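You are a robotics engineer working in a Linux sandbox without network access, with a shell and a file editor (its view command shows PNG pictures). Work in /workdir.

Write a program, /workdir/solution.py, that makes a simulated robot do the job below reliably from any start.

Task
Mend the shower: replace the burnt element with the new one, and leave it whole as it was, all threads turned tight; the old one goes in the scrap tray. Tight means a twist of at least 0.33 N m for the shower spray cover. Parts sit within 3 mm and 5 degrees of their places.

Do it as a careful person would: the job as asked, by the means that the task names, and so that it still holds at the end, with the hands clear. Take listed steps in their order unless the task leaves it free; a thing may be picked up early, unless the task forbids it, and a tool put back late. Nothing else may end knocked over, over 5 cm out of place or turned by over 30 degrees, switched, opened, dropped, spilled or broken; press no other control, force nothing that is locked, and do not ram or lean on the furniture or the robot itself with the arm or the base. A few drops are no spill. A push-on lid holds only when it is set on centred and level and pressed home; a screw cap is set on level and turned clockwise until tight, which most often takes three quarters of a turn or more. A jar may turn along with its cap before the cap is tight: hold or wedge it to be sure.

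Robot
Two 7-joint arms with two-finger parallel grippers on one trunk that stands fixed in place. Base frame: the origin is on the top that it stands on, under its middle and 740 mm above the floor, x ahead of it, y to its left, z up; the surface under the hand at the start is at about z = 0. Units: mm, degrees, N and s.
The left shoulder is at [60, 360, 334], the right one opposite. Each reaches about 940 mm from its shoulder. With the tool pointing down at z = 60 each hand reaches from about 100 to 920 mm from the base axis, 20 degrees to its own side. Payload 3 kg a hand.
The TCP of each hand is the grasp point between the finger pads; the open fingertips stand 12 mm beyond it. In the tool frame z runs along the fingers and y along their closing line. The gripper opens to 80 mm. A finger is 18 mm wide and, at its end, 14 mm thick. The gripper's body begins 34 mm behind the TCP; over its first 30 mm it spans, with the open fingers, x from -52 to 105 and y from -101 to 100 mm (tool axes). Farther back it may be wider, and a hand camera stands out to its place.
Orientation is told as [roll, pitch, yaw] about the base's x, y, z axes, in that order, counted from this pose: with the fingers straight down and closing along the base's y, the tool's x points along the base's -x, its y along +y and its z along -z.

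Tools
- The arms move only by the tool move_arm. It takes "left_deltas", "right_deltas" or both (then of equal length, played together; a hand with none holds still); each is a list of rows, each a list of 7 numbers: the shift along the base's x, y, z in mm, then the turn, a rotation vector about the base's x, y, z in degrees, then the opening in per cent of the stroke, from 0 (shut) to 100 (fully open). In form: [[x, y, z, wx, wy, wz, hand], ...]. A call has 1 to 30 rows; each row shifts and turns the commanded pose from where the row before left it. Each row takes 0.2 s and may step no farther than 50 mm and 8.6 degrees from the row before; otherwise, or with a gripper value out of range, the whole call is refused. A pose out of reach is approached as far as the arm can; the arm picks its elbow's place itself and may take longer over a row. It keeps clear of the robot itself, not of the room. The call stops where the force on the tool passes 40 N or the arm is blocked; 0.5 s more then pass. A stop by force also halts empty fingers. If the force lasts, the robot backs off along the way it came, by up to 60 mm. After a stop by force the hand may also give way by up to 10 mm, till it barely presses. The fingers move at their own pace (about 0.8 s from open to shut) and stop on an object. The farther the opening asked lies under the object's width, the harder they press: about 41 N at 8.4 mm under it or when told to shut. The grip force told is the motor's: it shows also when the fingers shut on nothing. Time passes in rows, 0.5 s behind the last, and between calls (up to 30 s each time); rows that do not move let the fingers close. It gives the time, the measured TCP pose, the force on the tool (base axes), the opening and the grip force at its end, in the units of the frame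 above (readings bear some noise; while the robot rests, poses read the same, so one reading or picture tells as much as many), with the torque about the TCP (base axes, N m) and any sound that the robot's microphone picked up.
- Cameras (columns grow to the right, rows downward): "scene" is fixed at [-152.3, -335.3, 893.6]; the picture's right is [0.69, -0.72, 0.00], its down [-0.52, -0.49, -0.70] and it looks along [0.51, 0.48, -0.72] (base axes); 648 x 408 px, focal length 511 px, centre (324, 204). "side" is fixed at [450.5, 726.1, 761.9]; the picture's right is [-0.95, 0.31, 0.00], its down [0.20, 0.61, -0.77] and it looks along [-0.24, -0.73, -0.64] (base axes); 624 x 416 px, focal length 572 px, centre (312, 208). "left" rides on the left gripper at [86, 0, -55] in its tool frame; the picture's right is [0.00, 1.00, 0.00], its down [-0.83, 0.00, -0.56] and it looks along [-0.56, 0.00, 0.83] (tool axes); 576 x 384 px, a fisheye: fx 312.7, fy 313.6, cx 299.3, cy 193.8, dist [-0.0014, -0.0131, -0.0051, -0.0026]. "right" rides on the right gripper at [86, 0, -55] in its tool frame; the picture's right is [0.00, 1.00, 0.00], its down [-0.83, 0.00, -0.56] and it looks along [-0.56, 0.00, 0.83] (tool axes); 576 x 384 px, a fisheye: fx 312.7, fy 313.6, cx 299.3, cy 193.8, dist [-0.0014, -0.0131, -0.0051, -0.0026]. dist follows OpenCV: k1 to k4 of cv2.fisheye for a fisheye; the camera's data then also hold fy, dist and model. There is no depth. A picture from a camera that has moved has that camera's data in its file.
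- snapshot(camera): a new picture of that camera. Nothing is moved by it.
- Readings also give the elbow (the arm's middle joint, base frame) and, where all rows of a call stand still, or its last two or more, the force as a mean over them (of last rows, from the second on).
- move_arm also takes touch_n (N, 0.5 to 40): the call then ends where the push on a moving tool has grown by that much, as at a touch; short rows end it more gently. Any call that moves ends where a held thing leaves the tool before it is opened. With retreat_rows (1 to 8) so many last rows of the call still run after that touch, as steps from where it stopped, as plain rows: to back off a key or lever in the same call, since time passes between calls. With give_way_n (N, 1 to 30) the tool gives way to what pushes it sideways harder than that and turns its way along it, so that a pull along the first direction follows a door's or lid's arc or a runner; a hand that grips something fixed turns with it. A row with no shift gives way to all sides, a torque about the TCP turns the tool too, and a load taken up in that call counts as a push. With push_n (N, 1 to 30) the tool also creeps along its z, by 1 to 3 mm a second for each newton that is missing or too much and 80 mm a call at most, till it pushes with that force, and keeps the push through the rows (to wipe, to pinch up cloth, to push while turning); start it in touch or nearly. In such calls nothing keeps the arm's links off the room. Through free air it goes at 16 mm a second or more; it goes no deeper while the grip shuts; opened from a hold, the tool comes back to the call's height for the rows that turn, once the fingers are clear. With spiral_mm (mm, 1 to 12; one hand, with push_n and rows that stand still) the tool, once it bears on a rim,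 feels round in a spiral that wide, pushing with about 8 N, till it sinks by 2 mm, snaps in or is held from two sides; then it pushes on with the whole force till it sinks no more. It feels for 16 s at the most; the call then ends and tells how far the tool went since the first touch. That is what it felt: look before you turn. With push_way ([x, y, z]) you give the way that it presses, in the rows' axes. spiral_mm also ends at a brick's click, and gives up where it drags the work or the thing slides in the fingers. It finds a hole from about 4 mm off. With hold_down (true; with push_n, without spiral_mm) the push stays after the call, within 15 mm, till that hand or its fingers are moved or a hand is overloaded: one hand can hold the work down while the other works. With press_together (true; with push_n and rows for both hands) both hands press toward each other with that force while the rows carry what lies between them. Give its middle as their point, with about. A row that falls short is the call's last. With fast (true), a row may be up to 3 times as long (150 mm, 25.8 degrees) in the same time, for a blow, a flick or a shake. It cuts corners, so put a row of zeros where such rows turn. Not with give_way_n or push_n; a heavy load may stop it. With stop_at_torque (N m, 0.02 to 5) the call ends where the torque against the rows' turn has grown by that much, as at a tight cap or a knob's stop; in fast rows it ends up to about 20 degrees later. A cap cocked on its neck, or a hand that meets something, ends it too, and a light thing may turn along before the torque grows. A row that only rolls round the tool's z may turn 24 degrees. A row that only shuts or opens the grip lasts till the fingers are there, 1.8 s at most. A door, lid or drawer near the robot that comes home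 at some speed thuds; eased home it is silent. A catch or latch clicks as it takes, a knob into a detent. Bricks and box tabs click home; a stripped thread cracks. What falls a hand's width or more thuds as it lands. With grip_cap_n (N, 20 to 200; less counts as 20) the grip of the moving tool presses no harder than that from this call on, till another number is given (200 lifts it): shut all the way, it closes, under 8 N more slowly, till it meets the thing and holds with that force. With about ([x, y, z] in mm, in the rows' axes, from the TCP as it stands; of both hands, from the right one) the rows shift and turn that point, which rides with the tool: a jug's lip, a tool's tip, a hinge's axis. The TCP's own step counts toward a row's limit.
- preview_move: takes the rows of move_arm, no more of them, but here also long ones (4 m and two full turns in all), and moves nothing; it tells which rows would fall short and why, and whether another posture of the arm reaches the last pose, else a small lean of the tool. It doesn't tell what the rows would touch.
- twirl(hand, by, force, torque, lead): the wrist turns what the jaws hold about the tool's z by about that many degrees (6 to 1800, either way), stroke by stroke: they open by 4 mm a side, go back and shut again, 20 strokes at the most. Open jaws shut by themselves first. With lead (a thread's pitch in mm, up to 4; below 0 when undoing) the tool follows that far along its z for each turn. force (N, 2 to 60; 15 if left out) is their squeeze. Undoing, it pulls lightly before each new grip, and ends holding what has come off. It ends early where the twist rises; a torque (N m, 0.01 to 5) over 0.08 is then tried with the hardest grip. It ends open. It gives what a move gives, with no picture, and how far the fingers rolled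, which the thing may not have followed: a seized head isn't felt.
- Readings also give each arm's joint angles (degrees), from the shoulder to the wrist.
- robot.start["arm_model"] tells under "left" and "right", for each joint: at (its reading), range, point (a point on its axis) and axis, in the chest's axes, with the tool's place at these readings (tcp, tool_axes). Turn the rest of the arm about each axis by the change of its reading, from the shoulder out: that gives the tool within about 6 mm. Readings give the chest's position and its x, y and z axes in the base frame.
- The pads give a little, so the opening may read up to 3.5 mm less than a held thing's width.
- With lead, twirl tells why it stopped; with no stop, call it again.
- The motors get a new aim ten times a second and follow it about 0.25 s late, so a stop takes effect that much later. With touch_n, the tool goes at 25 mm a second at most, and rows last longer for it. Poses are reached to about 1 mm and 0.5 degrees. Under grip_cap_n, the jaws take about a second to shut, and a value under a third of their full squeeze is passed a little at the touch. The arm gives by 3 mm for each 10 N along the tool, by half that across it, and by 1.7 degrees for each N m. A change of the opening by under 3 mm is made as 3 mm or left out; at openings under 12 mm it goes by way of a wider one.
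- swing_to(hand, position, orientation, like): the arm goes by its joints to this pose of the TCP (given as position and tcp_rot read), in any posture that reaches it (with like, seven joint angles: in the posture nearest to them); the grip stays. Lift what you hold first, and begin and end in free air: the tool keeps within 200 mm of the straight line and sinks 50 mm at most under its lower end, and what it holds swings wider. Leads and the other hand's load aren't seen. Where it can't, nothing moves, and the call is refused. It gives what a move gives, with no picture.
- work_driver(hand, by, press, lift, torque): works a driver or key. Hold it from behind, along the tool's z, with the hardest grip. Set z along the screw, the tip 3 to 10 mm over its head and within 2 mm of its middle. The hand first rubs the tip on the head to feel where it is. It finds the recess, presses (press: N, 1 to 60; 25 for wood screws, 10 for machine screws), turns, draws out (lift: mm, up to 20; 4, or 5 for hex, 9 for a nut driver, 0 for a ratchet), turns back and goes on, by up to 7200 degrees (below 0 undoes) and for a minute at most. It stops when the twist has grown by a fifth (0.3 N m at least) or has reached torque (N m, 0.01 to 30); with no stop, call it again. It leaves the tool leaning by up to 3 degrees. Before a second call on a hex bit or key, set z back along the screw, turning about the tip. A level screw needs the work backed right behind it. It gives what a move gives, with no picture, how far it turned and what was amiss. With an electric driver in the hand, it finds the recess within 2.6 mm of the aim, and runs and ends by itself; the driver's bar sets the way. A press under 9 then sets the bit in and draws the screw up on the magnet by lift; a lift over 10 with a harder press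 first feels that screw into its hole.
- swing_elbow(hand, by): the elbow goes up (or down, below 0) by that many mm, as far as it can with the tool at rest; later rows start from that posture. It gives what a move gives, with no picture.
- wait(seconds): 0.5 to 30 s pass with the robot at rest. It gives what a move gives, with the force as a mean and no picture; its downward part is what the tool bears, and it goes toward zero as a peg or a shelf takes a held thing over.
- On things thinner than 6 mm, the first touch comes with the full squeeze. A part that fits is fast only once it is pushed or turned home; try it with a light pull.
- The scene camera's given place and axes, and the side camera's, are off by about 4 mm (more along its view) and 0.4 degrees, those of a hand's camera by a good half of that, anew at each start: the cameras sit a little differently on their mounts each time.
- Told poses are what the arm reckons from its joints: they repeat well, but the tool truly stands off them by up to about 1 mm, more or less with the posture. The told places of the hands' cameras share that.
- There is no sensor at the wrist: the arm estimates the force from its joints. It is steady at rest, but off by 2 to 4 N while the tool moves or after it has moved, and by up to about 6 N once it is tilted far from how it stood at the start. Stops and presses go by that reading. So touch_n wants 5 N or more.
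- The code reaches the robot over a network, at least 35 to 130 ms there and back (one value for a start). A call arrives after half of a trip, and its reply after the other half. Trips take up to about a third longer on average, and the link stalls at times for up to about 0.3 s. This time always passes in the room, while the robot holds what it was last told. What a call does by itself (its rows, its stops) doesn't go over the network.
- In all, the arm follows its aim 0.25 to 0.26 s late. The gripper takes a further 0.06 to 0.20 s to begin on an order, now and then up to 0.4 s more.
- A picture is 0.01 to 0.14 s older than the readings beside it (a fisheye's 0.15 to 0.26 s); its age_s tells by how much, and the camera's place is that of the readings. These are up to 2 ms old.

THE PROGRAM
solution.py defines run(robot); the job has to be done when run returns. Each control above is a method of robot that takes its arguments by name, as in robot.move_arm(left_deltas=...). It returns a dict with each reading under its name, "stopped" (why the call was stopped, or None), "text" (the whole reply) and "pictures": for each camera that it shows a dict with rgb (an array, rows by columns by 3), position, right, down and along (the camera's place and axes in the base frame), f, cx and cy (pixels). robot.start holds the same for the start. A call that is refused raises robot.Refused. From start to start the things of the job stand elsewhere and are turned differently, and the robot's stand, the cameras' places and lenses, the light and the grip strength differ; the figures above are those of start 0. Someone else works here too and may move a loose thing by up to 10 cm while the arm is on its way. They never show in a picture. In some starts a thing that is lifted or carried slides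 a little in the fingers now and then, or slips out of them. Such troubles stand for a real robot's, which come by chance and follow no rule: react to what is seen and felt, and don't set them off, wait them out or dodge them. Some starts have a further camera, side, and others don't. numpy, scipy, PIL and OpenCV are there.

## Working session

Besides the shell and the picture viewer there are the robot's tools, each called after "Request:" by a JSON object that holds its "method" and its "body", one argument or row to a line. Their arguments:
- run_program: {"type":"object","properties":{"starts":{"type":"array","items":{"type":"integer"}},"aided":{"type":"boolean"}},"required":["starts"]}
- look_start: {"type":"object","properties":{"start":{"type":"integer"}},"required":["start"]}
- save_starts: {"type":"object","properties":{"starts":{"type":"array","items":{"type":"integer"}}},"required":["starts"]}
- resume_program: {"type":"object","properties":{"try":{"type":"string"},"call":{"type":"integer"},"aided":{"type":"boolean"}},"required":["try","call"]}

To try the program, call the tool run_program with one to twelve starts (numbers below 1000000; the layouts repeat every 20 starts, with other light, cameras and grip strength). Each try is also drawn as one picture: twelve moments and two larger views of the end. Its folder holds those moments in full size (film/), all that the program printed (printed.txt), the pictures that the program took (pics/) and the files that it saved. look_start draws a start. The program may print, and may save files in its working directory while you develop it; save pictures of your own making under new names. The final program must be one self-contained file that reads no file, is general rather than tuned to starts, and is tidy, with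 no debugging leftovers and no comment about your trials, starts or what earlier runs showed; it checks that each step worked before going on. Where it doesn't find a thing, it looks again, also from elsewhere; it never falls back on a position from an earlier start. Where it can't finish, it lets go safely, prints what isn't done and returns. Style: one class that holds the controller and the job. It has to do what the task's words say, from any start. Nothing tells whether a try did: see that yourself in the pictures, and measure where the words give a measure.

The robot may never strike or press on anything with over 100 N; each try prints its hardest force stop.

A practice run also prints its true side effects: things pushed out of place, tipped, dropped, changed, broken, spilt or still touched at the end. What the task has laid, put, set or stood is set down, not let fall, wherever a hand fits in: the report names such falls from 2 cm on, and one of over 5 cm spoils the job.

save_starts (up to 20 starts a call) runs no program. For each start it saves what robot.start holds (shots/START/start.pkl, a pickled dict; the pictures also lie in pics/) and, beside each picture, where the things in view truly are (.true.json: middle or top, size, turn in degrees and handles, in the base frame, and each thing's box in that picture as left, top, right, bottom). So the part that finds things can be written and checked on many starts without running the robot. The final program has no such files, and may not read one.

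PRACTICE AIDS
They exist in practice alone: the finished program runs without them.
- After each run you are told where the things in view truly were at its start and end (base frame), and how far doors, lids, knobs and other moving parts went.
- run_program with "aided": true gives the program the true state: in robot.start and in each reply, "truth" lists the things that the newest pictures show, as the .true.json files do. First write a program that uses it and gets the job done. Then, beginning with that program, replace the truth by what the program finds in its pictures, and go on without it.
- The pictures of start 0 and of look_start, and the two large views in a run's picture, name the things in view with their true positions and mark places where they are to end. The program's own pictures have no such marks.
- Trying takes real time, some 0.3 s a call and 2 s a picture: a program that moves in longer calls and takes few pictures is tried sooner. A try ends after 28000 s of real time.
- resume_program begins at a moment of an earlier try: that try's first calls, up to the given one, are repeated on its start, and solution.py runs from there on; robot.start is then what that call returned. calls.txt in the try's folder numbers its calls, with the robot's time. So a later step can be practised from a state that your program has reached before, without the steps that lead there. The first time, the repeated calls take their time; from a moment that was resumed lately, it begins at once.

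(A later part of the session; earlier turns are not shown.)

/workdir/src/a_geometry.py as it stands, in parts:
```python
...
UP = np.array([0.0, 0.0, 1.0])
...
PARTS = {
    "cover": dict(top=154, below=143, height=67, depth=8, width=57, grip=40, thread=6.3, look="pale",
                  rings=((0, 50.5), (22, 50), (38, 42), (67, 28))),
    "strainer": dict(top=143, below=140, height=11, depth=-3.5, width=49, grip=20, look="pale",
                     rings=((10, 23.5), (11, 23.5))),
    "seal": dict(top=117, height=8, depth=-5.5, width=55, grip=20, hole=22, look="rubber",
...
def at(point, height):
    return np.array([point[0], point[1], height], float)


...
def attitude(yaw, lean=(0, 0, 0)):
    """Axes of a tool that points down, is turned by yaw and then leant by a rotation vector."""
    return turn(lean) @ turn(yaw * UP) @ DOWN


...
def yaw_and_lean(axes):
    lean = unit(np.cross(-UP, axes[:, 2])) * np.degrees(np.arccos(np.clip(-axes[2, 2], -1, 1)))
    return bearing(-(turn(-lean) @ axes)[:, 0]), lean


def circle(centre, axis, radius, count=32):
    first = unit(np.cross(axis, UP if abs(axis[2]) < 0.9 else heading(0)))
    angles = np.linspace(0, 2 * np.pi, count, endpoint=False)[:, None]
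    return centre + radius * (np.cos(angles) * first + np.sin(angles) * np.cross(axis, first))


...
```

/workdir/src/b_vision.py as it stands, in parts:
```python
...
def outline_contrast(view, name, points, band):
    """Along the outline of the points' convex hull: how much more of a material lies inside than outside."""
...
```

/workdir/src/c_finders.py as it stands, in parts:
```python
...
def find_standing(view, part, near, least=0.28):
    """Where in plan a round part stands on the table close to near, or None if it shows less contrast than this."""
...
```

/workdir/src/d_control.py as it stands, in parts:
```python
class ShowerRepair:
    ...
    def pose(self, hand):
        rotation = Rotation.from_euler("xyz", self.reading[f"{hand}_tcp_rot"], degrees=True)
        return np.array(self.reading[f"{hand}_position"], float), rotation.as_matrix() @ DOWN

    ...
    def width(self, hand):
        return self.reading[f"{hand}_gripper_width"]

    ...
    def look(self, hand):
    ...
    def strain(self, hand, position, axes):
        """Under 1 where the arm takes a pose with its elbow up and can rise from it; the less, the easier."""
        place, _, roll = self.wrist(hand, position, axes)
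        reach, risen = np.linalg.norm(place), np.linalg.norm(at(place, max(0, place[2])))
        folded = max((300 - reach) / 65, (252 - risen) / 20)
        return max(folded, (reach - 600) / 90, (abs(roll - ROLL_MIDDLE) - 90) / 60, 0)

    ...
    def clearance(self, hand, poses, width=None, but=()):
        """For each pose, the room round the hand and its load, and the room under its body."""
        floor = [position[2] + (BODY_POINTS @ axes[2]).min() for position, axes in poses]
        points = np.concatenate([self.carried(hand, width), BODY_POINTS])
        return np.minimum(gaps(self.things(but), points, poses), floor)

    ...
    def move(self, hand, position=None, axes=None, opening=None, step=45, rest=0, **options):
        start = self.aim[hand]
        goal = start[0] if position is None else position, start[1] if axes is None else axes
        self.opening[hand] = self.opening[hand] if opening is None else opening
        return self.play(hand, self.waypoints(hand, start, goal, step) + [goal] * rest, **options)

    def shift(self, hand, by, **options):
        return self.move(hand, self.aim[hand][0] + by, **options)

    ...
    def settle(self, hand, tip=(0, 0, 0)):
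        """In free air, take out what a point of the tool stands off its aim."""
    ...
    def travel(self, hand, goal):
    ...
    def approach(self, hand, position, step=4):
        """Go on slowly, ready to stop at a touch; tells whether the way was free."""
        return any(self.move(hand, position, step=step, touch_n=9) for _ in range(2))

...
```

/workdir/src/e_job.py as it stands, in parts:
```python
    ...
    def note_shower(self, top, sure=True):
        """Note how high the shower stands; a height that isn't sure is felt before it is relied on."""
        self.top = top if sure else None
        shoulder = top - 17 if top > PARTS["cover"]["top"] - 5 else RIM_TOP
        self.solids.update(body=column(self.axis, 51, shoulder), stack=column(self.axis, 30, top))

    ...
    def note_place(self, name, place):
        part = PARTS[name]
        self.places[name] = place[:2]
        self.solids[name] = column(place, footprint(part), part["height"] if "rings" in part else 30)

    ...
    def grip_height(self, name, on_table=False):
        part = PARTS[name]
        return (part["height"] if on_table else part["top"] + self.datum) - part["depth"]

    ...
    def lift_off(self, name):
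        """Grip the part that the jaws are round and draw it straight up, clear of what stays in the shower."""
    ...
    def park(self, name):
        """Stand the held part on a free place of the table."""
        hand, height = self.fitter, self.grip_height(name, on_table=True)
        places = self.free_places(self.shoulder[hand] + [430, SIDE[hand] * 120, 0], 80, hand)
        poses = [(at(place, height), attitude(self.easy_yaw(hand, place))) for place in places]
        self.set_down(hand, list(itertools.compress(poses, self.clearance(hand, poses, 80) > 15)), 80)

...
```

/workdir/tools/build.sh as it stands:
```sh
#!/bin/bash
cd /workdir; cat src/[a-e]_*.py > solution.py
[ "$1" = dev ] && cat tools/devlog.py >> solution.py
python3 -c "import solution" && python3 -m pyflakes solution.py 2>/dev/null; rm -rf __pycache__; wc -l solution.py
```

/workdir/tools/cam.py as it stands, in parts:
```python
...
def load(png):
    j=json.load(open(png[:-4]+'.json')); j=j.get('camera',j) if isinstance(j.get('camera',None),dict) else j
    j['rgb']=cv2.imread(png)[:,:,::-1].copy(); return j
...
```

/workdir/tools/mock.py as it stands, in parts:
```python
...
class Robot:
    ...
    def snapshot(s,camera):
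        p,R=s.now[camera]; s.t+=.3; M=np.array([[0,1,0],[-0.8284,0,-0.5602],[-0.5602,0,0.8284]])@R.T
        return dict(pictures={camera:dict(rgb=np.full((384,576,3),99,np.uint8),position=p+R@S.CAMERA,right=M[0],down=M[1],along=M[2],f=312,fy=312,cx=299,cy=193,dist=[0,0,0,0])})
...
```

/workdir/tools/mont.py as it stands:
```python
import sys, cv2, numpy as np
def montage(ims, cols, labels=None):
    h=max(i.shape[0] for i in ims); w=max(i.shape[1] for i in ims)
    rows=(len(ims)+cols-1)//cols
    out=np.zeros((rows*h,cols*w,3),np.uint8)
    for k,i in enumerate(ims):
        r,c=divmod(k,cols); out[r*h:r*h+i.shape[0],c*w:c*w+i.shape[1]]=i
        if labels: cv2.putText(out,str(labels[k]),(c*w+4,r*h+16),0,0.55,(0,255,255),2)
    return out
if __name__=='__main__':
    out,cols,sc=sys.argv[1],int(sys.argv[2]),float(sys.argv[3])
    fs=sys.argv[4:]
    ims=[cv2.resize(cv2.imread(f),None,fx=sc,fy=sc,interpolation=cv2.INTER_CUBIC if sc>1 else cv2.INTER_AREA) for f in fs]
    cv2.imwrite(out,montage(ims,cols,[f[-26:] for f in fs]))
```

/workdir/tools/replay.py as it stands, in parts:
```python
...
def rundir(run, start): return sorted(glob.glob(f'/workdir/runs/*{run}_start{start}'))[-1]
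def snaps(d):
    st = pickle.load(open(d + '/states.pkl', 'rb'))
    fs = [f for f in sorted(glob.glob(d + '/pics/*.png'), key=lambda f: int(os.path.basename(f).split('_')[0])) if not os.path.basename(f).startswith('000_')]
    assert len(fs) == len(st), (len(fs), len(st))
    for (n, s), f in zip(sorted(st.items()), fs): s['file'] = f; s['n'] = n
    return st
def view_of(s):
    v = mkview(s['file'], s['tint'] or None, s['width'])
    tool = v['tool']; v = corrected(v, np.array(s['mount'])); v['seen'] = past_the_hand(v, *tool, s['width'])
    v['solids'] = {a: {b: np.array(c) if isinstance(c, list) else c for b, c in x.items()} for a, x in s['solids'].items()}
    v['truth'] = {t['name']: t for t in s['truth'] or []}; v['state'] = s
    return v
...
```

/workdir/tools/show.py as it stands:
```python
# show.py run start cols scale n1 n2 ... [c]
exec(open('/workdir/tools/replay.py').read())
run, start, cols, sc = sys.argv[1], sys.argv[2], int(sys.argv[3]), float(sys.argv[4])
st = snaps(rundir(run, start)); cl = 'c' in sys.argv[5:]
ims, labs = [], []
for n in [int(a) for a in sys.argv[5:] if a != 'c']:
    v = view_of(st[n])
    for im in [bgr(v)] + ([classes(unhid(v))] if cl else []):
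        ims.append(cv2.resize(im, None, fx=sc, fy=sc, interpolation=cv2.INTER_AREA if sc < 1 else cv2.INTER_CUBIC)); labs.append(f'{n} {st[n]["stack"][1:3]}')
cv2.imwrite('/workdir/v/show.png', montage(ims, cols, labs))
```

Request:
{"method": "resume_program", "body": {
  "try": "044_start154",
  "call": 144,
  "aided": true
}}

```text
start 154: the program ran to its end; ended at 288 s after 83 calls; force stops 0; side effects: none; picture: runs/052_start154/film.png
truly, at the start (base frame, mm): new element middle [128.0, -46.0, 12.0], turned 136.0 degrees; shower spray cover middle [225.0, -50.0, 121.0], turned -90.0 degrees; scrap top [210.0, 135.0, 4.0], turned -90.0 degrees; electric shower leaflet middle [507.0, 57.0, 133.0], turned -108.0 degrees
truly, at the end (base frame, mm): red shower seal middle [225.0, -50.0, 113.0], turned -90.0 degrees; shower strainer middle [360.0, -240.0, 6.0], turned -85.0 degrees; new element middle [128.0, -46.0, 12.0], turned 136.0 degrees; blue heating chamber middle [225.0, -50.0, 113.0], turned -90.0 degrees; shower spray cover middle [501.0, 480.0, 34.0], turned -92.0 degrees; scrap top [210.0, 135.0, 4.0], turned -90.0 degrees; scrap tray middle [210.0, 135.0, 15.0], turned -90.0 degrees; electric shower leaflet middle [507.0, 57.0, 133.0], turned -108.0 degrees
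parked 24
over 66
t 287.8 calls 83
```

```bash
cd /workdir; grep -v "arc(\|approach" runs/052_start154/log.txt | sed 's/ J\[.*\] / /; s/^ *T .*\(red seal [^;]*\);.*/   \1/' | cut -c1-150 | sed -n '4,200p' | grep -v "^ *$" | awk 'NR<12 || NR>40' | head -100; python3 tools/show.py 052 154 4 0.6 $(grep -o "#[0-9]* snap" runs/052_start154/log.txt | tr -dc '0-9\n')
```

```text
#4 move_ l n1  t209 [224.6,-50.4,122.4] [0.0,0.4,-113.1] F[-0.8,1.2,0.2] w79.7 g0.1 
#5 move_ l n3 grip_cap_n=20 t211 [224.6,-50.4,122.3] [0.0,0.4,-113.1] F[-0.83,1.33,0.31] w54.3 g11.3 
#6 move_ l n9  t213 [224.4,-50.1,160.3] [0.1,0.3,-113.1] F[0.9,1.9,-2.1] w51.3 g0.2 {'stopped': 'stopped in row 8 (left hand): the held thing left the
   held red shower seal [225.0, -50.0, 133.0] t15
#7 move_ l n1  t214 [224.4,-50.1,160.1] [0.0,0.4,-113.1] F[0.98,1.93,-2.08] w51.3 g0.1 
   held red shower seal [225.0, -50.0, 130.0] t16
#8 snap left
   red seal [225,-50,130] y-91 t16
set_down(left, (([330.0 230.0 13.5], R(-71;0,-0))), 80)
  #10 move_ l n1  t215 [224.4,-49.7,179.2] [0.0,0.3,-113.2] F[-1.3,0.0,-1.6] w51.3 g0.0 
     held red shower seal [225.0, -50.0, 130.0] t16
#26 move_ l n1  t235 [330.0,229.5,13.2] [0.0,-0.1,-70.9] F[0.3,2.6,-0.3] w79.9 g0.0 
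#27 move_ l n1  t236 [330.7,230.4,13.3] [0.0,-0.1,-70.9] F[0.0,2.3,-0.4] w79.9 g0.1 
#28 move_ l n1  t237 [330.0,229.4,13.1] [0.0,-0.1,-71.0] F[0.3,2.9,-0.2] w79.9 g0.1 
#29 move_ l n3  t239 [330.0,229.4,13.1] [0.0,-0.1,-71.0] F[0.27,2.92,-0.2] w55.1 g0.0 
#30 move_ l n1  t240 [330.0,229.4,13.1] [0.0,-0.1,-71.0] F[0.28,2.92,-0.2] w55.1 g0.1 
#31 snap left
   red seal [225,-50,130] y-91 t16
#32 move_ l n3  t241 [329.2,230.4,25.3] [0.0,-0.1,-70.9] F[1.0,1.1,-1.4] w55.1 g0.0 
#33 move_ l n1  t242 [359.8,229.8,25.8] [-0.1,0.0,-71.0] F[0.6,-0.1,-1.1] w55.1 g0.1 
#34 move_ l n1  t243 [329.7,230.4,26.0] [0.1,-0.1,-70.9] F[2.0,-0.2,-1.2] w55.1 g0.1 
#35 move_ l n1  t243 [330.0,230.4,25.9] [0.0,-0.1,-71.0] F[2.03,-0.17,-1.2] w55.1 g0.1 
#36 snap left
   red seal [225,-50,130] y-91 t16
  #37 move_ l n3 touch_n=9 t245 [329.6,230.1,13.9] [0.0,-0.1,-71.0] F[1.0,-0.4,-0.4] w55.1 g0.0 
#38 move_ l n3  t246 [329.5,230.1,13.8] [0.0,-0.1,-71.0] F[0.94,-0.35,-0.41] w69.9 g0.1 
  #39 move_ l n1 touch_n=9 t247 [329.6,230.1,13.9] [0.0,-0.1,-71.0] F[0.95,-0.34,-0.4] w69.9 g0.0 
#40 move_ l n3  t249 [329.5,230.1,13.8] [0.0,-0.1,-71.0] F[0.95,-0.33,-0.4] w55.1 g0.2 
#41 move_ l n1  t250 [329.5,230.1,13.8] [0.0,-0.1,-71.0] F[0.96,-0.33,-0.4] w55.1 g0.1 
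#42 snap left
   red seal [225,-50,130] y-91 t16
#43 move_ l n3  t251 [329.3,230.0,25.4] [0.0,-0.1,-71.0] F[1.0,-0.2,-1.1] w55.1 g0.0 
#44 move_ l n1  t252 [360.2,230.0,25.9] [-0.1,0.0,-70.9] F[-1.3,-0.4,0.1] w55.1 g0.0 
#45 move_ l n1  t252 [329.9,230.0,25.7] [0.1,-0.1,-71.0] F[-0.1,-1.2,0.0] w55.1 g0.1 
#46 move_ l n1  t253 [330.2,230.1,25.6] [0.0,-0.1,-71.0] F[-0.15,-1.25,0.04] w55.1 g0.1 
#47 snap left
   red seal [225,-50,130] y-91 t16
  #48 move_ l n3 touch_n=9 t254 [329.8,229.9,13.5] [0.0,0.0,-70.9] F[0.2,0.8,0.6] w55.1 g0.0 
#49 move_ l n3  t256 [329.8,229.9,13.4] [0.0,0.0,-71.0] F[0.22,0.83,0.6] w69.9 g0.1 
  #50 move_ l n1 touch_n=9 t257 [329.8,229.9,13.5] [0.0,0.0,-71.0] F[0.21,0.83,0.62] w69.9 g0.1 
#51 move_ l n3  t259 [329.8,229.9,13.4] [0.0,0.0,-71.0] F[0.2,0.83,0.62] w55.1 g0.1 
#52 move_ l n1  t259 [329.8,229.9,13.4] [0.0,0.0,-71.0] F[0.2,0.83,0.62] w55.1 g0.1 
#53 snap left
   red seal [225,-50,130] y-91 t16
#54 move_ l n3  t261 [329.8,230.0,25.4] [0.0,-0.1,-70.9] F[0.3,1.0,-2.1] w55.1 g0.2 
#55 move_ l n1  t262 [359.6,230.6,25.8] [-0.2,0.0,-71.0] F[-0.8,1.5,-0.1] w55.1 g0.0 
#56 move_ l n1  t262 [330.5,230.5,25.7] [0.1,-0.1,-70.9] F[0.3,2.5,-0.7] w55.1 g0.1 
#57 move_ l n1  t263 [329.7,229.9,25.8] [0.0,0.0,-70.9] F[0.18,2.28,-0.48] w55.1 g0.0 
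#58 snap left
   red seal [225,-50,130] y-91 t16
  #59 move_ l n3 touch_n=9 t264 [329.9,230.0,13.7] [0.0,0.0,-71.0] F[1.0,0.4,0.2] w55.1 g0.1 
#60 move_ l n3  t266 [329.8,230.0,13.6] [0.0,0.0,-70.9] F[0.96,0.34,0.16] w69.9 g0.0 
#61 move_ l n3  t268 [329.8,230.0,13.6] [0.0,0.0,-70.9] F[0.97,0.32,0.17] w55.1 g0.0 
over_shower(159.50)
  #62 move_ l n2  t269 [330.0,230.2,93.3] [0.0,-0.2,-70.9] F[-1.0,0.6,-0.7] w55.1 g0.0 
     held red shower seal [225.0, -50.0, 130.0] t16
  #63 move_ l n12  t272 [224.3,-50.6,177.2] [0.2,0.0,-113.1] F[1.7,0.3,-0.3] w55.1 g0.1 
     held red shower seal [225.0, -50.0, 130.0] t16
  #64 move_ l n1  t272 [224.7,-50.6,159.6] [0.1,-0.2,-112.9] F[2.4,-0.1,0.9] w55.1 g0.0 
     held red shower seal [225.0, -50.0, 130.0] t16
#65 move_ l n1  t273 [224.7,-50.5,159.5] [0.1,-0.2,-112.9] F[2.39,0.01,0.8] w55.1 g0.1 
   held red shower seal [225.0, -50.0, 130.0] t16
#66 snap left
   red seal [225,-50,130] y-91 t16
  #67 move_ l n5 touch_n=9 t275 [224.7,-50.6,151.1] [0.1,-0.2,-112.9] F[1.2,-0.1,2.0] w55.1 g0.0 
     held red shower seal [225.0, -50.0, 130.0] t16
#68 move_ l n1  t276 [224.6,-50.7,151.2] [0.1,-0.2,-112.9] F[1.19,-0.12,2.02] w55.1 g0.1 
   held red shower seal [225.0, -50.0, 130.0] t16
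#69 snap left
   red seal [225,-50,130] y-91 t16
  #70 move_ l n2 touch_n=9 t277 [224.7,-50.7,147.3] [0.1,-0.2,-112.9] F[1.6,-0.2,1.7] w55.1 g0.1 
     held red shower seal [225.0, -50.0, 130.0] t16
#71 move_ l n1  t278 [224.6,-50.6,147.1] [0.1,-0.2,-112.9] F[1.58,-0.13,1.63] w55.1 g0.1 
   held red shower seal [225.0, -50.0, 130.0] t16
#72 snap left
   red seal [225,-50,130] y-91 t16
  #73 move_ l n4 touch_n=9 t279 [224.9,-51.0,140.2] [0.1,-0.2,-112.9] F[1.4,0.5,0.1] w55.1 g0.0 
     held red shower seal [225.0, -50.0, 113.0] t0
#74 move_ l n1  t280 [224.8,-51.0,140.2] [0.1,-0.2,-112.9] F[1.34,0.5,0.07] w55.1 g0.0 
   held red shower seal [225.0, -50.0, 113.0] t0
#75 snap left
   red seal [225,-50,113] y-90 t0
  #76 move_ l n8 touch_n=9 t282 [225.0,-50.4,128.1] [0.1,-0.2,-112.9] F[1.8,-1.1,0.2] w55.1 g0.1 {'stopped': "stopped in row 8 (left hand): the force 
     held red shower seal [225.0, -50.0, 113.0] t0
  #77 move_ l n3 touch_n=9 t284 [225.1,-50.3,124.1] [0.1,-0.2,-112.9] F[1.0,-1.8,0.6] w55.1 g0.1 
     held red shower seal [225.0, -50.0, 113.0] t0
#78 move_ l n1  t284 [225.1,-50.3,124.2] [0.1,-0.2,-112.9] F[0.94,-1.79,0.62] w55.1 g0.1 
   held red shower seal [225.0, -50.0, 113.0] t0
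#79 snap left
   red seal [225,-50,113] y-90 t0
#80 move_ l n2  t286 [225.1,-50.3,124.2] [0.1,-0.2,-112.9] F[0.93,-1.8,0.61] w59.9 g0.1 
#81 move_ l n2  t287 [225.1,-50.3,124.1] [0.1,-0.2,-112.9] F[0.92,-1.8,0.6] w69.9 g0.1 
#82 move_ l n1  t288 [225.1,-50.3,124.1] [0.1,-0.2,-112.9] F[0.93,-1.79,0.6] w69.9 g0.1 
#83 snap left
   red seal [225,-50,113] y-90 t0
```

View /workdir/v/show.png

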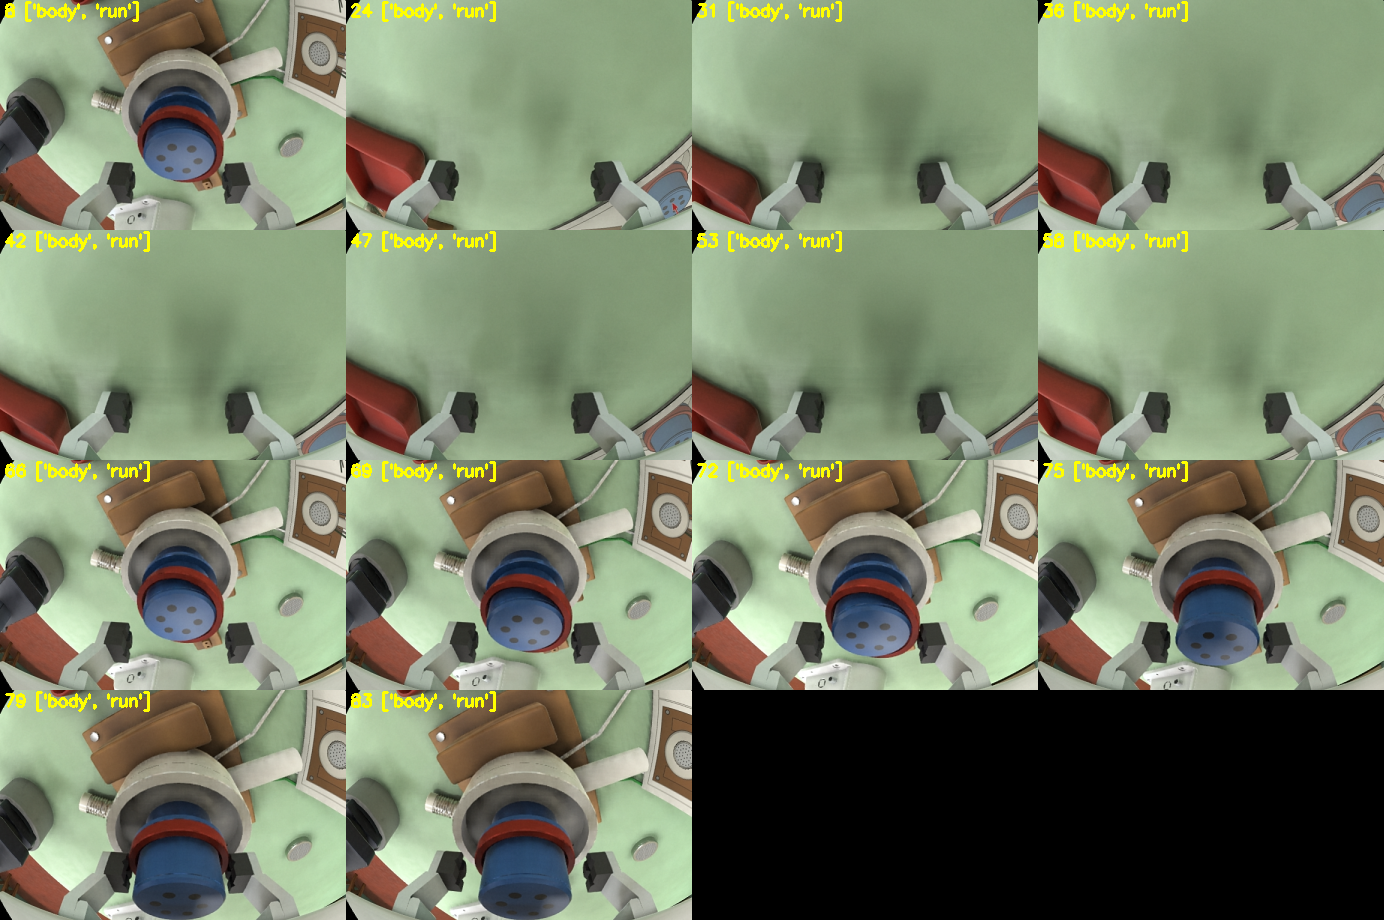

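```bash
cd /workdir; cat > exp/seal2.py <<'EOF'
def body(job):
    h = job.fitter
    job.note_shower(140); job.opening[h] = 69.5
    try:
        job.lift_off('chamber'); job.park('chamber')
    except RuntimeError as e:
        print(e, job.robot.n)
    job.load[h] = None
    job.note_shower(133)
    def where(word):
        job.move(h, rest=1)
        t = [t for t in job.robot.r.snapshot(camera='scene').get('truth') or [] if word in t['name']]
        return (np.array(t[0]['centre'], float), t[0]['tilt']) if t else (None, None)
    job.opening[h] = 80
    job.move(h, rest=6)
    c = where('chamber')[0]; P = where('seal')[0]; print(c, P)
    job.note_place('chamber', c)
    P = at(P, job.grip_height('seal', True))
    poses = [(P, attitude(y)) for y in range(0, 360, 10)]
    sc = [min(r, 12) - 5 * job.strain(h, *p) for r, p in zip(job.clearance(h, poses, 70), poses)]
    axes = poses[int(np.argmax(sc))][1]; print('room', max(sc), yaw_and_lean(axes))
    job.opening[h] = 70
    job.travel(h, (P + 28 * UP, axes))
    for o in (53, 51, 47, 40, 0):
        P = at(where('seal')[0], P[2]); job.move(h, at(P, 41))
        job.approach(h, P); job.settle(h)
        job.move(h, opening=o, rest=4, grip_cap_n=20); w = job.width(h), job.reading[h + '_grasp_force']; job.look(h)
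        job.shift(h, 10 * UP, step=4); job.move(h, rest=4)
        print(o, w, where('seal'), job.width(h), job.reading[h + '_grasp_force'])
        job.approach(h, P); job.move(h, opening=70, rest=2); job.shift(h, 28 * UP)
EOF
python3 tools/resume.py 044 154 144 exp/seal2.py
```

```text
1794 solution.py
left 0.19999999999998863 ['left', 'right', 'trunk', 'body', 'stack', 'leaflet', 'plate', 'cheeks', 'pipe', 'wires', 'left wire', 'right wires', 'tray', 'rest', 'studs', 'new element', 'cover', 'strainer']
```

Request:
{"method": "resume_program", "body": {
  "try": "044_start154",
  "call": 144,
  "aided": true
}}

```text
start 154: the program ran to its end; ended at 210 s after 2 calls; force stops 0; side effects: pe chamber is still touched; picture: runs/053_start154/film.png
truly, at the start (base frame, mm): new element middle [128.0, -46.0, 12.0], turned 136.0 degrees; shower spray cover middle [225.0, -50.0, 121.0], turned -90.0 degrees; scrap top [210.0, 135.0, 4.0], turned -90.0 degrees; electric shower leaflet middle [507.0, 57.0, 133.0], turned -108.0 degrees
truly, at the end (base frame, mm): red shower seal middle [224.0, -49.0, 177.0], turned -90.0 degrees; shower strainer middle [360.0, -240.0, 6.0], turned -85.0 degrees; new element middle [128.0, -46.0, 12.0], turned 136.0 degrees; blue heating chamber middle [224.0, -49.0, 176.0], turned -90.0 degrees; shower spray cover middle [501.0, 480.0, 34.0], turned -92.0 degrees; burnt element middle [225.0, -50.0, 110.0], turned -90.0 degrees; scrap top [210.0, 135.0, 4.0], turned -90.0 degrees; scrap tray middle [210.0, 135.0, 15.0], turned -90.0 degrees; electric shower leaflet middle [507.0, 57.0, 133.0], turned -108.0 degrees
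FAILED ValueError: zero-size array to reduction operation maximum which has no identity call 2
t 210.1 calls 2
```

```bash
cd /workdir; sed -i "s/job.lift_off('chamber'); job.park('chamber')/job.lift_off('chamber'); job.travel(h, (at((300, 300), 110), attitude(-60))); job.travel(h, (at((400, 300), 110), attitude(-60))); print('no slip'); return/" exp/seal2.py; python3 tools/resume.py 044 154 144 exp/seal2.py
```

```text
1794 solution.py
left 0.19999999999998863 ['left', 'right', 'trunk', 'body', 'stack', 'leaflet', 'plate', 'cheeks', 'pipe', 'wires', 'left wire', 'right wires', 'tray', 'rest', 'studs', 'new element', 'cover', 'strainer']
```

Request:
{"method": "resume_program", "body": {
  "try": "044_start154",
  "call": 144,
  "aided": true
}}

```text
start 154: the program ran to its end; ended at 225 s after 11 calls; force stops 0; side effects: none; picture: runs/054_start154/film.png
truly, at the start (base frame, mm): new element middle [128.0, -46.0, 12.0], turned 136.0 degrees; shower spray cover middle [225.0, -50.0, 121.0], turned -90.0 degrees; scrap top [210.0, 135.0, 4.0], turned -90.0 degrees; electric shower leaflet middle [507.0, 57.0, 133.0], turned -108.0 degrees
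truly, at the end (base frame, mm): red shower seal middle [315.0, 295.0, 28.0], turned -40.0 degrees; shower strainer middle [360.0, -240.0, 6.0], turned -85.0 degrees; new element middle [128.0, -46.0, 12.0], turned 136.0 degrees; blue heating chamber middle [315.0, 294.0, 28.0], turned -40.0 degrees; shower spray cover middle [501.0, 480.0, 34.0], turned -92.0 degrees; burnt element middle [225.0, -50.0, 110.0], turned -90.0 degrees; scrap top [210.0, 135.0, 4.0], turned -90.0 degrees; scrap tray middle [210.0, 135.0, 15.0], turned -90.0 degrees; electric shower leaflet middle [507.0, 57.0, 133.0], turned -108.0 degrees
the left hand was stopped on its way 4
[315. 294.  28.] [315. 295.  28.]
room -26.71716599294311 (np.float64(170.0), array([ 0., -0.,  0.]))
FAILED RuntimeError: the left hand was stopped on its way call 9
t 224.5 calls 9
```

```bash
cd /workdir; python3 - <<'EOF'
s = open('exp/seal2.py').read()
a = s.index("    job.note_shower(140)"); b = s.index("    job.load[h] = None")
open('exp/seal3.py', 'w').write(s[:a] + s[b:])
EOF
python3 tools/resume.py 044 154 149 exp/seal3.py
```

```text
1794 solution.py
left 0.19999999999998863 ['left', 'right', 'trunk', 'body', 'stack', 'leaflet', 'plate', 'cheeks', 'pipe', 'wires', 'left wire', 'right wires', 'tray', 'rest', 'studs', 'new element', 'cover', 'strainer']
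```

Request:
{"method": "resume_program", "body": {
  "try": "044_start154",
  "call": 149,
  "aided": true
}}

```text
start 154: the program ran to its end; ended at 257 s after 41 calls; force stops 0; side effects: none; picture: runs/055_start154/film.png
truly, at the start (base frame, mm): new element middle [128.0, -46.0, 12.0], turned 136.0 degrees; shower spray cover middle [225.0, -50.0, 121.0], turned -90.0 degrees; scrap top [210.0, 135.0, 4.0], turned -90.0 degrees; electric shower leaflet middle [507.0, 57.0, 133.0], turned -108.0 degrees
truly, at the end (base frame, mm): 
[401. 106.  27.] [370.  67.   4.]
room -7.5 (np.float64(-0.0), array([ 0., -0.,  0.]))
53 (52.7, 1.9) (array([371.,  66.,   4.]), 180) 52.1 0.0
51 (50.8, 1.0) (array([369.,  66.,   4.]), 180) 50.5 0.1
FAILED TypeError: 'NoneType' object is not subscriptable call 34
t 256.8 calls 34
```

```bash
cd /workdir; grep -v "arc(\|approach" runs/055_start154/log.txt | sed 's/ J\[.*\] / /; s/^ *T .*\(red seal [^;]*\);.*/   \1/' | cut -c1-190 | sed -n '5,48p'; python3 tools/show.py 055 154 3 0.8 $(grep -o "#[0-9]* snap" runs/055_start154/log.txt | tr -dc '0-9\n')
```

```text
#5 move_ l n2  t222 [370.5,66.9,41.0] [0.2,0.0,-0.2] F[-2.1,-1.7,1.5] w70.2 g0.1 
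#6 move_ l n2  t223 [370.5,66.8,41.2] [0.1,0.0,-0.3] F[-1.82,-1.67,1.42] w70.2 g0.0 
#7 move_ l n1  t224 [370.5,66.8,41.2] [0.1,0.0,-0.3] F[-1.7,-1.7,1.4] w70.2 g0.1 
  #8 move_ l n7 touch_n=9 t226 [371.0,66.9,13.5] [0.2,0.0,-0.3] F[-0.6,-0.5,1.2] w70.2 g0.1 
#9 move_ l n5 grip_cap_n=20 t228 [370.8,67.0,13.5] [0.2,-0.1,-0.2] F[-0.73,-0.43,1.33] w52.7 g1.9 
#10 move_ l n1  t229 [370.8,67.0,13.5] [0.2,-0.1,-0.2] F[-0.54,-0.49,1.38] w52.7 g1.7 
#11 snap left
   red seal [371,66,4] y-15 t180
#12 move_ l n3  t230 [370.8,66.8,23.5] [0.2,0.0,-0.2] F[-0.6,0.9,0.5] w52.4 g0.3 
#13 move_ l n5  t232 [370.9,66.7,23.5] [0.2,0.0,-0.2] F[-0.65,0.88,0.45] w52.1 g0.1 
#14 move_ l n2  t233 [370.9,66.7,23.5] [0.2,0.0,-0.2] F[-0.64,0.88,0.46] w52.1 g0.0 
  #15 move_ l n3 touch_n=9 t234 [371.4,66.1,20.0] [0.2,0.0,-0.2] F[0.5,1.4,1.1] w52.1 g0.4 {'stopped': "stopped in row 3 (left hand): the force on the tool changed by as much as was asked; t
  #16 move_ l n2 touch_n=9 t235 [371.3,66.1,19.9] [0.3,0.0,-0.2] F[-0.4,1.1,0.9] w52.1 g0.1 {'stopped': "stopped in row 2 (left hand): the force on the tool changed by as much as was asked; 
#17 move_ l n3  t237 [370.8,67.1,19.8] [0.2,0.0,-0.2] F[0.37,0.82,-0.12] w70.2 g0.0 
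#18 move_ l n1  t237 [370.3,67.3,48.1] [0.2,-0.1,-0.2] F[-0.3,-0.1,-0.6] w70.2 g0.2 
#19 move_ l n2  t238 [370.8,66.9,47.4] [0.2,0.0,-0.2] F[-0.47,0.29,-0.26] w70.2 g0.0 
#20 move_ l n1  t239 [369.8,68.0,41.0] [0.2,0.0,-0.2] F[-0.1,-0.1,0.7] w70.2 g0.0 
  #21 move_ l n7 touch_n=9 t241 [370.0,68.0,13.8] [0.2,0.0,-0.2] F[0.8,0.0,0.8] w70.2 g0.1 
#22 move_ l n1  t242 [369.5,67.4,13.7] [0.2,-0.1,-0.2] F[1.4,0.5,0.8] w70.2 g0.1 
#23 move_ l n1  t243 [370.1,66.7,13.7] [0.2,0.0,-0.2] F[1.3,0.5,0.4] w70.2 g0.1 
#24 move_ l n5 grip_cap_n=20 t246 [370.0,66.8,13.8] [0.3,0.0,-0.2] F[1.25,0.4,0.49] w50.8 g1.0 
#25 move_ l n1  t247 [370.0,66.8,13.9] [0.2,0.0,-0.2] F[1.18,0.14,0.69] w51.0 g0.5 
#26 snap left
   red seal [370,66,4] y-15 t180
#27 move_ l n3  t248 [370.1,66.5,23.4] [0.3,0.0,-0.2] F[0.3,0.0,0.2] w50.5 g0.1 
#28 move_ l n5  t250 [370.0,66.6,23.3] [0.3,0.0,-0.2] F[0.32,0.02,0.14] w50.5 g0.0 
#29 move_ l n2  t251 [370.0,66.6,23.3] [0.3,0.0,-0.2] F[0.31,0.02,0.14] w50.5 g0.1 
  #30 move_ l n3 touch_n=9 t252 [370.5,65.8,20.1] [0.2,0.0,-0.2] F[-0.4,-1.3,1.4] w50.5 g0.1 {'stopped': "stopped in row 3 (left hand): the force on the tool changed by as much as was asked;
  #31 move_ l n2 touch_n=9 t253 [370.4,66.1,20.0] [0.1,-0.1,-0.2] F[-0.7,-0.2,1.5] w50.5 g0.0 {'stopped': "stopped in row 2 (left hand): the force on the tool changed by as much as was asked
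#32 move_ l n3  t255 [370.4,66.1,20.0] [0.1,-0.2,-0.2] F[-0.22,-0.43,0.56] w69.7 g0.0 
#33 move_ l n1  t256 [369.7,66.9,47.8] [0.1,-0.2,-0.2] F[0.6,0.3,-1.1] w69.7 g0.0 
#34 move_ l n2  t257 [369.8,66.8,47.6] [0.1,-0.1,-0.2] F[0.69,0.16,-0.94] w69.7 g0.1 
Traceback (most recent call last):
  File "solution.py", line 1839, in run
    try: body(job)
         ~~~~^^^^^
  File "solution.py", line 1817, in body
    P = at(where('seal')[0], P[2]); job.move(h, at(P, 41))
  File "solution.py", line 81, in at
    return np.array([point[0], point[1], height], float)
                     ~~~~~^^^
TypeError: 'NoneType' object is not subscriptable
Traceback (most recent call last):
  File "/workdir/tools/show.py", line 4, in <module>
    st = snaps(rundir(run, start)); cl = 'c' in sys.argv[5:]
  File "<string>", line 9, in snaps
AssertionError: (9, 2)
```

View /workdir/v/show.png

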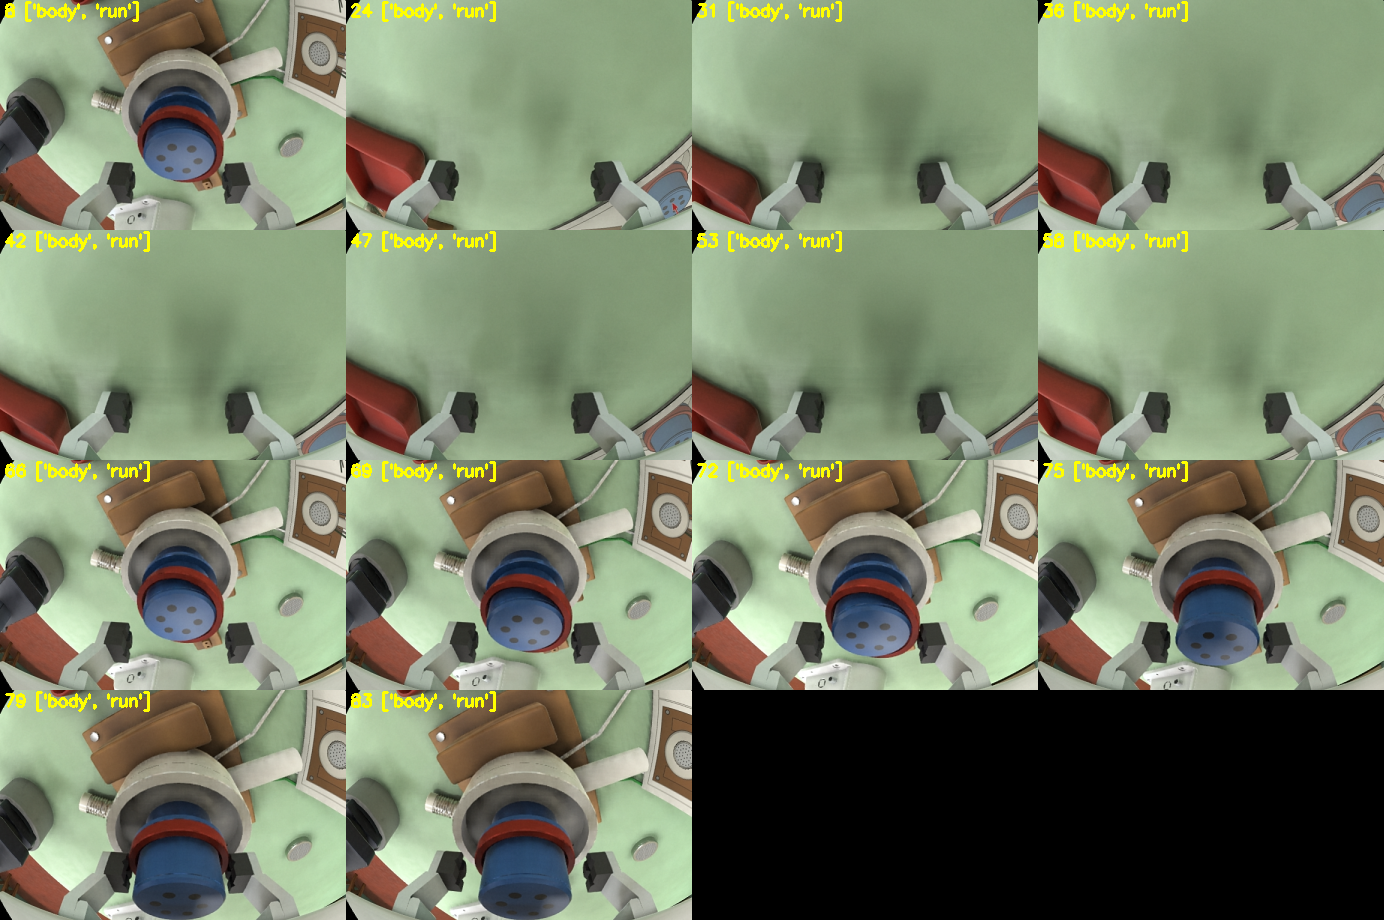

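```bash
cd /workdir; cat > exp/seal3.py <<'EOF'
def body(job):
    h = job.fitter
    job.load[h] = None
    job.note_shower(133)
    def where():
        job.look(h)
        t = [t for t in job.robot.states[job.robot.n]['truth'] if 'seal' in t['name']]
        return (np.array(t[0]['centre'], float), t[0]['tilt']) if t else (None, None)
    job.opening[h] = 70
    job.move(h, rest=6)
    P = np.array([370, 67, 13.5]); axes = attitude(0)
    job.travel(h, (P + 28 * UP, axes))
    for z, off, wide, o in ((13.5, -25, 22, 0), (16, -25, 22, 0), (12.0, 0, 70, 51), (12, 0, 70, 44), (12, 0, 70, 0)):
        P = at(where()[0], z) + [0, off, 0]; job.move(h, at(P, 41), opening=wide, rest=2)
        job.approach(h, P); job.settle(h)
        job.move(h, opening=o, rest=4, grip_cap_n=20); w = job.width(h), job.reading[h + '_grasp_force'], job.pose(h)[0]; a = where()
        job.shift(h, 10 * UP, step=4); job.move(h, rest=4)
        print(z, off, o, w, a, '->', where(), job.width(h), job.reading[h + '_grasp_force'])
        job.approach(h, P); job.move(h, opening=wide, rest=2); job.shift(h, 28 * UP)
EOF
python3 tools/resume.py 044 154 149 exp/seal3.py
```

```text
1794 solution.py
left 0.19999999999998863 ['left', 'right', 'trunk', 'body', 'stack', 'leaflet', 'plate', 'cheeks', 'pipe', 'wires', 'left wire', 'right wires', 'tray', 'rest', 'studs', 'new element', 'cover', 'strainer']
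```

Request:
{"method": "resume_program", "body": {
  "try": "044_start154",
  "call": 149,
  "aided": true
}}

```text
start 154: the program ran to its end; ended at 301 s after 81 calls; force stops 1, the hardest at 40 N; side effects: none; picture: runs/056_start154/film.png
truly, at the start (base frame, mm): new element middle [128.0, -46.0, 12.0], turned 136.0 degrees; shower spray cover middle [225.0, -50.0, 121.0], turned -90.0 degrees; scrap top [210.0, 135.0, 4.0], turned -90.0 degrees; electric shower leaflet middle [507.0, 57.0, 133.0], turned -108.0 degrees
truly, at the end (base frame, mm): red shower seal middle [365.0, 60.0, 4.0], turned -15.0 degrees; shower strainer middle [360.0, -240.0, 6.0], turned -85.0 degrees; new element middle [128.0, -46.0, 12.0], turned 136.0 degrees; blue heating chamber middle [403.0, 95.0, 26.0], turned -11.0 degrees; shower spray cover middle [501.0, 480.0, 34.0], turned -92.0 degrees; burnt element middle [225.0, -50.0, 110.0], turned -90.0 degrees; scrap top [210.0, 135.0, 4.0], turned -90.0 degrees; electric shower leaflet middle [510.0, 56.0, 133.0], turned -108.0 degrees; scrap tray middle [210.0, 135.0, 15.0], turned -90.0 degrees
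13.5 -25 0 (4.3, 20.2, array([371. ,  41.1,  14.1])) (array([370.,  65.,   4.]), 180) -> (array([370.,  65.,  14.]), 180) 4.6 20.5
16 -25 0 (4.9, 20.5, array([367.9,  38.6,  16. ])) (array([367.,  62.,   4.]), 180) -> (array([367.,  63.,  13.]), 180) 4.9 20.9
12.0 0 51 (51.0, 0.4, array([366.5,  62.1,  12. ])) (array([367.,  61.,   4.]), 180) -> (array([366.,  61.,   4.]), 180) 50.8 0.1
12 0 44 (42.4, 1.3, array([365.8,  61.4,  12.3])) (array([366.,  61.,   4.]), 180) -> (array([366.,  61.,   4.]), 180) 42.1 0.1
12 0 0 (24.6, 17.1, array([366.2,  60.7,  12. ])) (array([366.,  60.,   4.]), 180) -> (array([366.,  60.,  14.]), 180) 24.6 17.5
t 301.2 calls 81
```

```bash
cd /workdir; grep -n "stopped" runs/056_start154/log.txt | cut -c1-200; python3 tools/show.py 056 154 3 0.75 $(grep -o "#[0-9]* snap" runs/056_start154/log.txt | tr -dc '0-9\n' | sed -n '2,3p;6p;8p;11,12p;14,15p')
```

```text
70:  #49 move_ l n3 touch_n=9 t266 [366.9,61.6,19.9] [0.1,0.0,-0.2] F[-1.2,0.9,-0.2] w50.8 g0.1 J[44,23,0,148,-2,9,45] {'stopped': 'stopped in row 3 (left hand): the force on the tool passed its limit
71:  #50 move_ l n2 touch_n=9 t267 [366.8,61.6,19.9] [0.1,0.0,-0.2] F[-1.5,0.5,0.8] w50.8 g0.0 J[43,23,0,148,-2,9,45] {'stopped': "stopped in row 2 (left hand): the force on the tool changed by as muc
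92:  #64 move_ l n3 touch_n=9 t282 [366.0,61.1,19.9] [0.1,0.0,-0.2] F[0.2,0.3,0.2] w42.1 g0.1 J[44,23,0,148,-2,9,45] {'stopped': "stopped in row 3 (left hand): the force on the tool changed by as much
93:  #65 move_ l n2 touch_n=9 t283 [366.0,61.0,19.9] [0.1,0.0,-0.2] F[-0.2,-1.0,0.5] w45.1 g0.1 J[44,23,0,148,-2,9,45] {'stopped': "stopped in row 2 (left hand): the force on the tool changed by as mu
```

View /workdir/v/show.png

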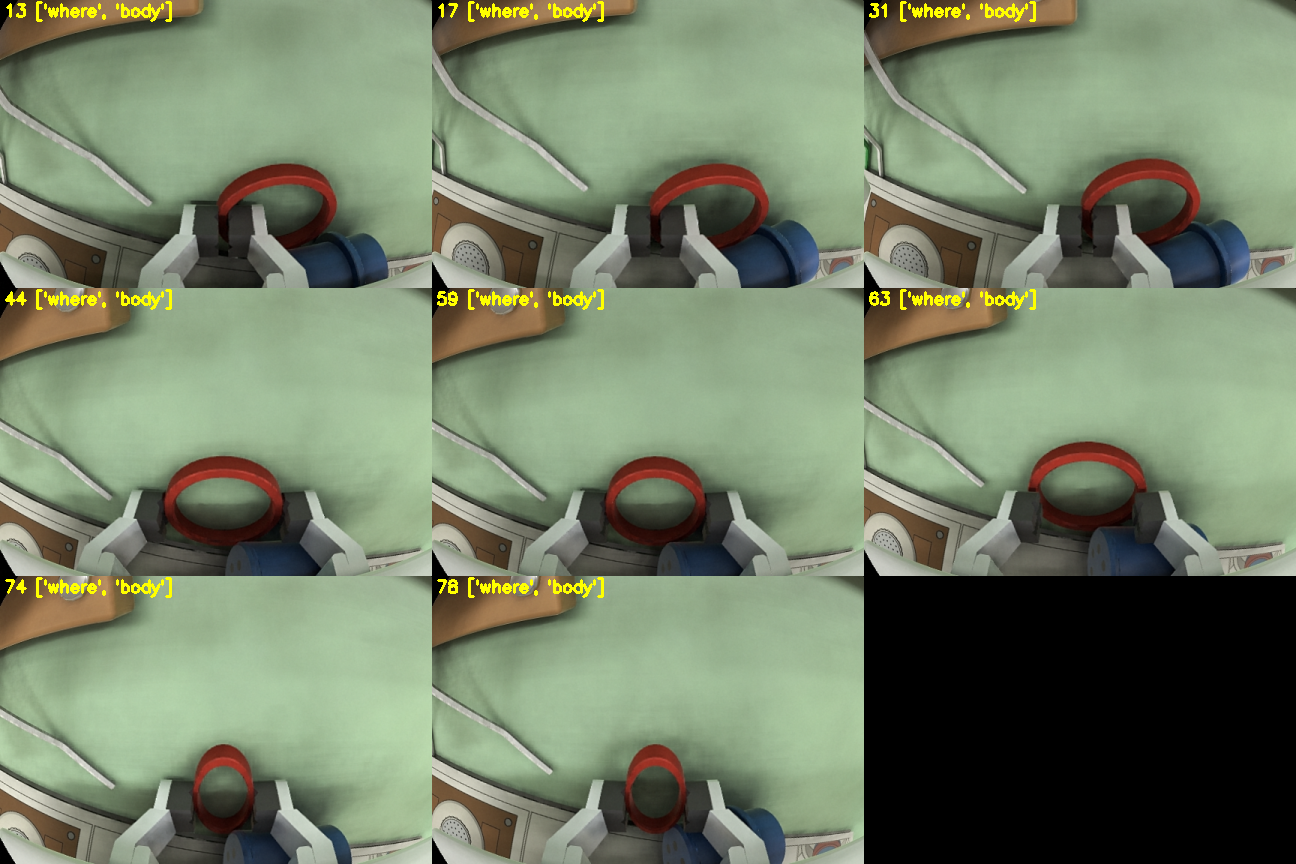

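```bash
cd /workdir; cat > /tmp/t1.py <<'EOF'
exec(open('/workdir/tools/replay.py').read())
st = snaps(rundir('056', '154'))
for n in list(st)[:8]:
    t = [t for t in st[n]['truth'] if 'seal' in t['name']][0]; c = np.array(t['centre'], float)
    if c[2] > 5: continue
    v = view_of(st[n]); out = []
    for rings in (((3, 27.5), (5, 27.5)), ((0, 27.5), (8, 27.5))):
        part = dict(PARTS['seal'], rings=rings); p = find_standing(v, part, c + 2, least=0.05)
        pts = np.concatenate([circle(h * UP, UP, r) for h, r in rings]) + at(p, 0); k = outline_contrast(v, 'rubber', pts, 1.5)
        out.append(((p - c[:2]).round(1), round(k[0] / max(k[1], .4), 2)))
    print(n, c, t.get('size'), st[n]['poses']['left'][0], out)
EOF
python3 /tmp/t1.py
```

```text
5 [371.  67.   4.] [55.0, 55.0, 8.0] [370.0, 67.4, 41.5] [(array([-1.1,  0.5]), np.float64(0.62)), (array([-0. ,  0.5]), np.float64(0.9))]
13 [370.  65.   4.] [55.0, 55.0, 8.0] [371.0, 41.1, 14.1] [(array([-1.2, -1.2]), np.float64(0.71)), (array([ 0.9, -0.5]), np.float64(1.0))]
22 [368.  64.   4.] [55.0, 55.0, 8.0] [370.7, 41.6, 41.2] [(array([-0.7,  0.4]), np.float64(0.72)), (array([0.3, 0.6]), np.float64(0.95))]
27 [367.  62.   4.] [55.0, 55.0, 8.0] [367.9, 38.7, 16.0] [(array([-1.8, -0. ]), np.float64(0.7)), (array([0.1, 0.6]), np.float64(0.99))]
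36 [367.  62.   4.] [55.0, 55.0, 8.0] [367.4, 38.9, 44.2] [(array([-0.9,  0.3]), np.float64(0.7)), (array([0.3, 0.6]), np.float64(0.97))]
44 [367.  61.   4.] [55.0, 55.0, 8.0] [366.5, 62.1, 12.0] [(array([-2. ,  0.5]), np.float64(0.48)), (array([0.1, 0.6]), np.float64(0.72))]
```

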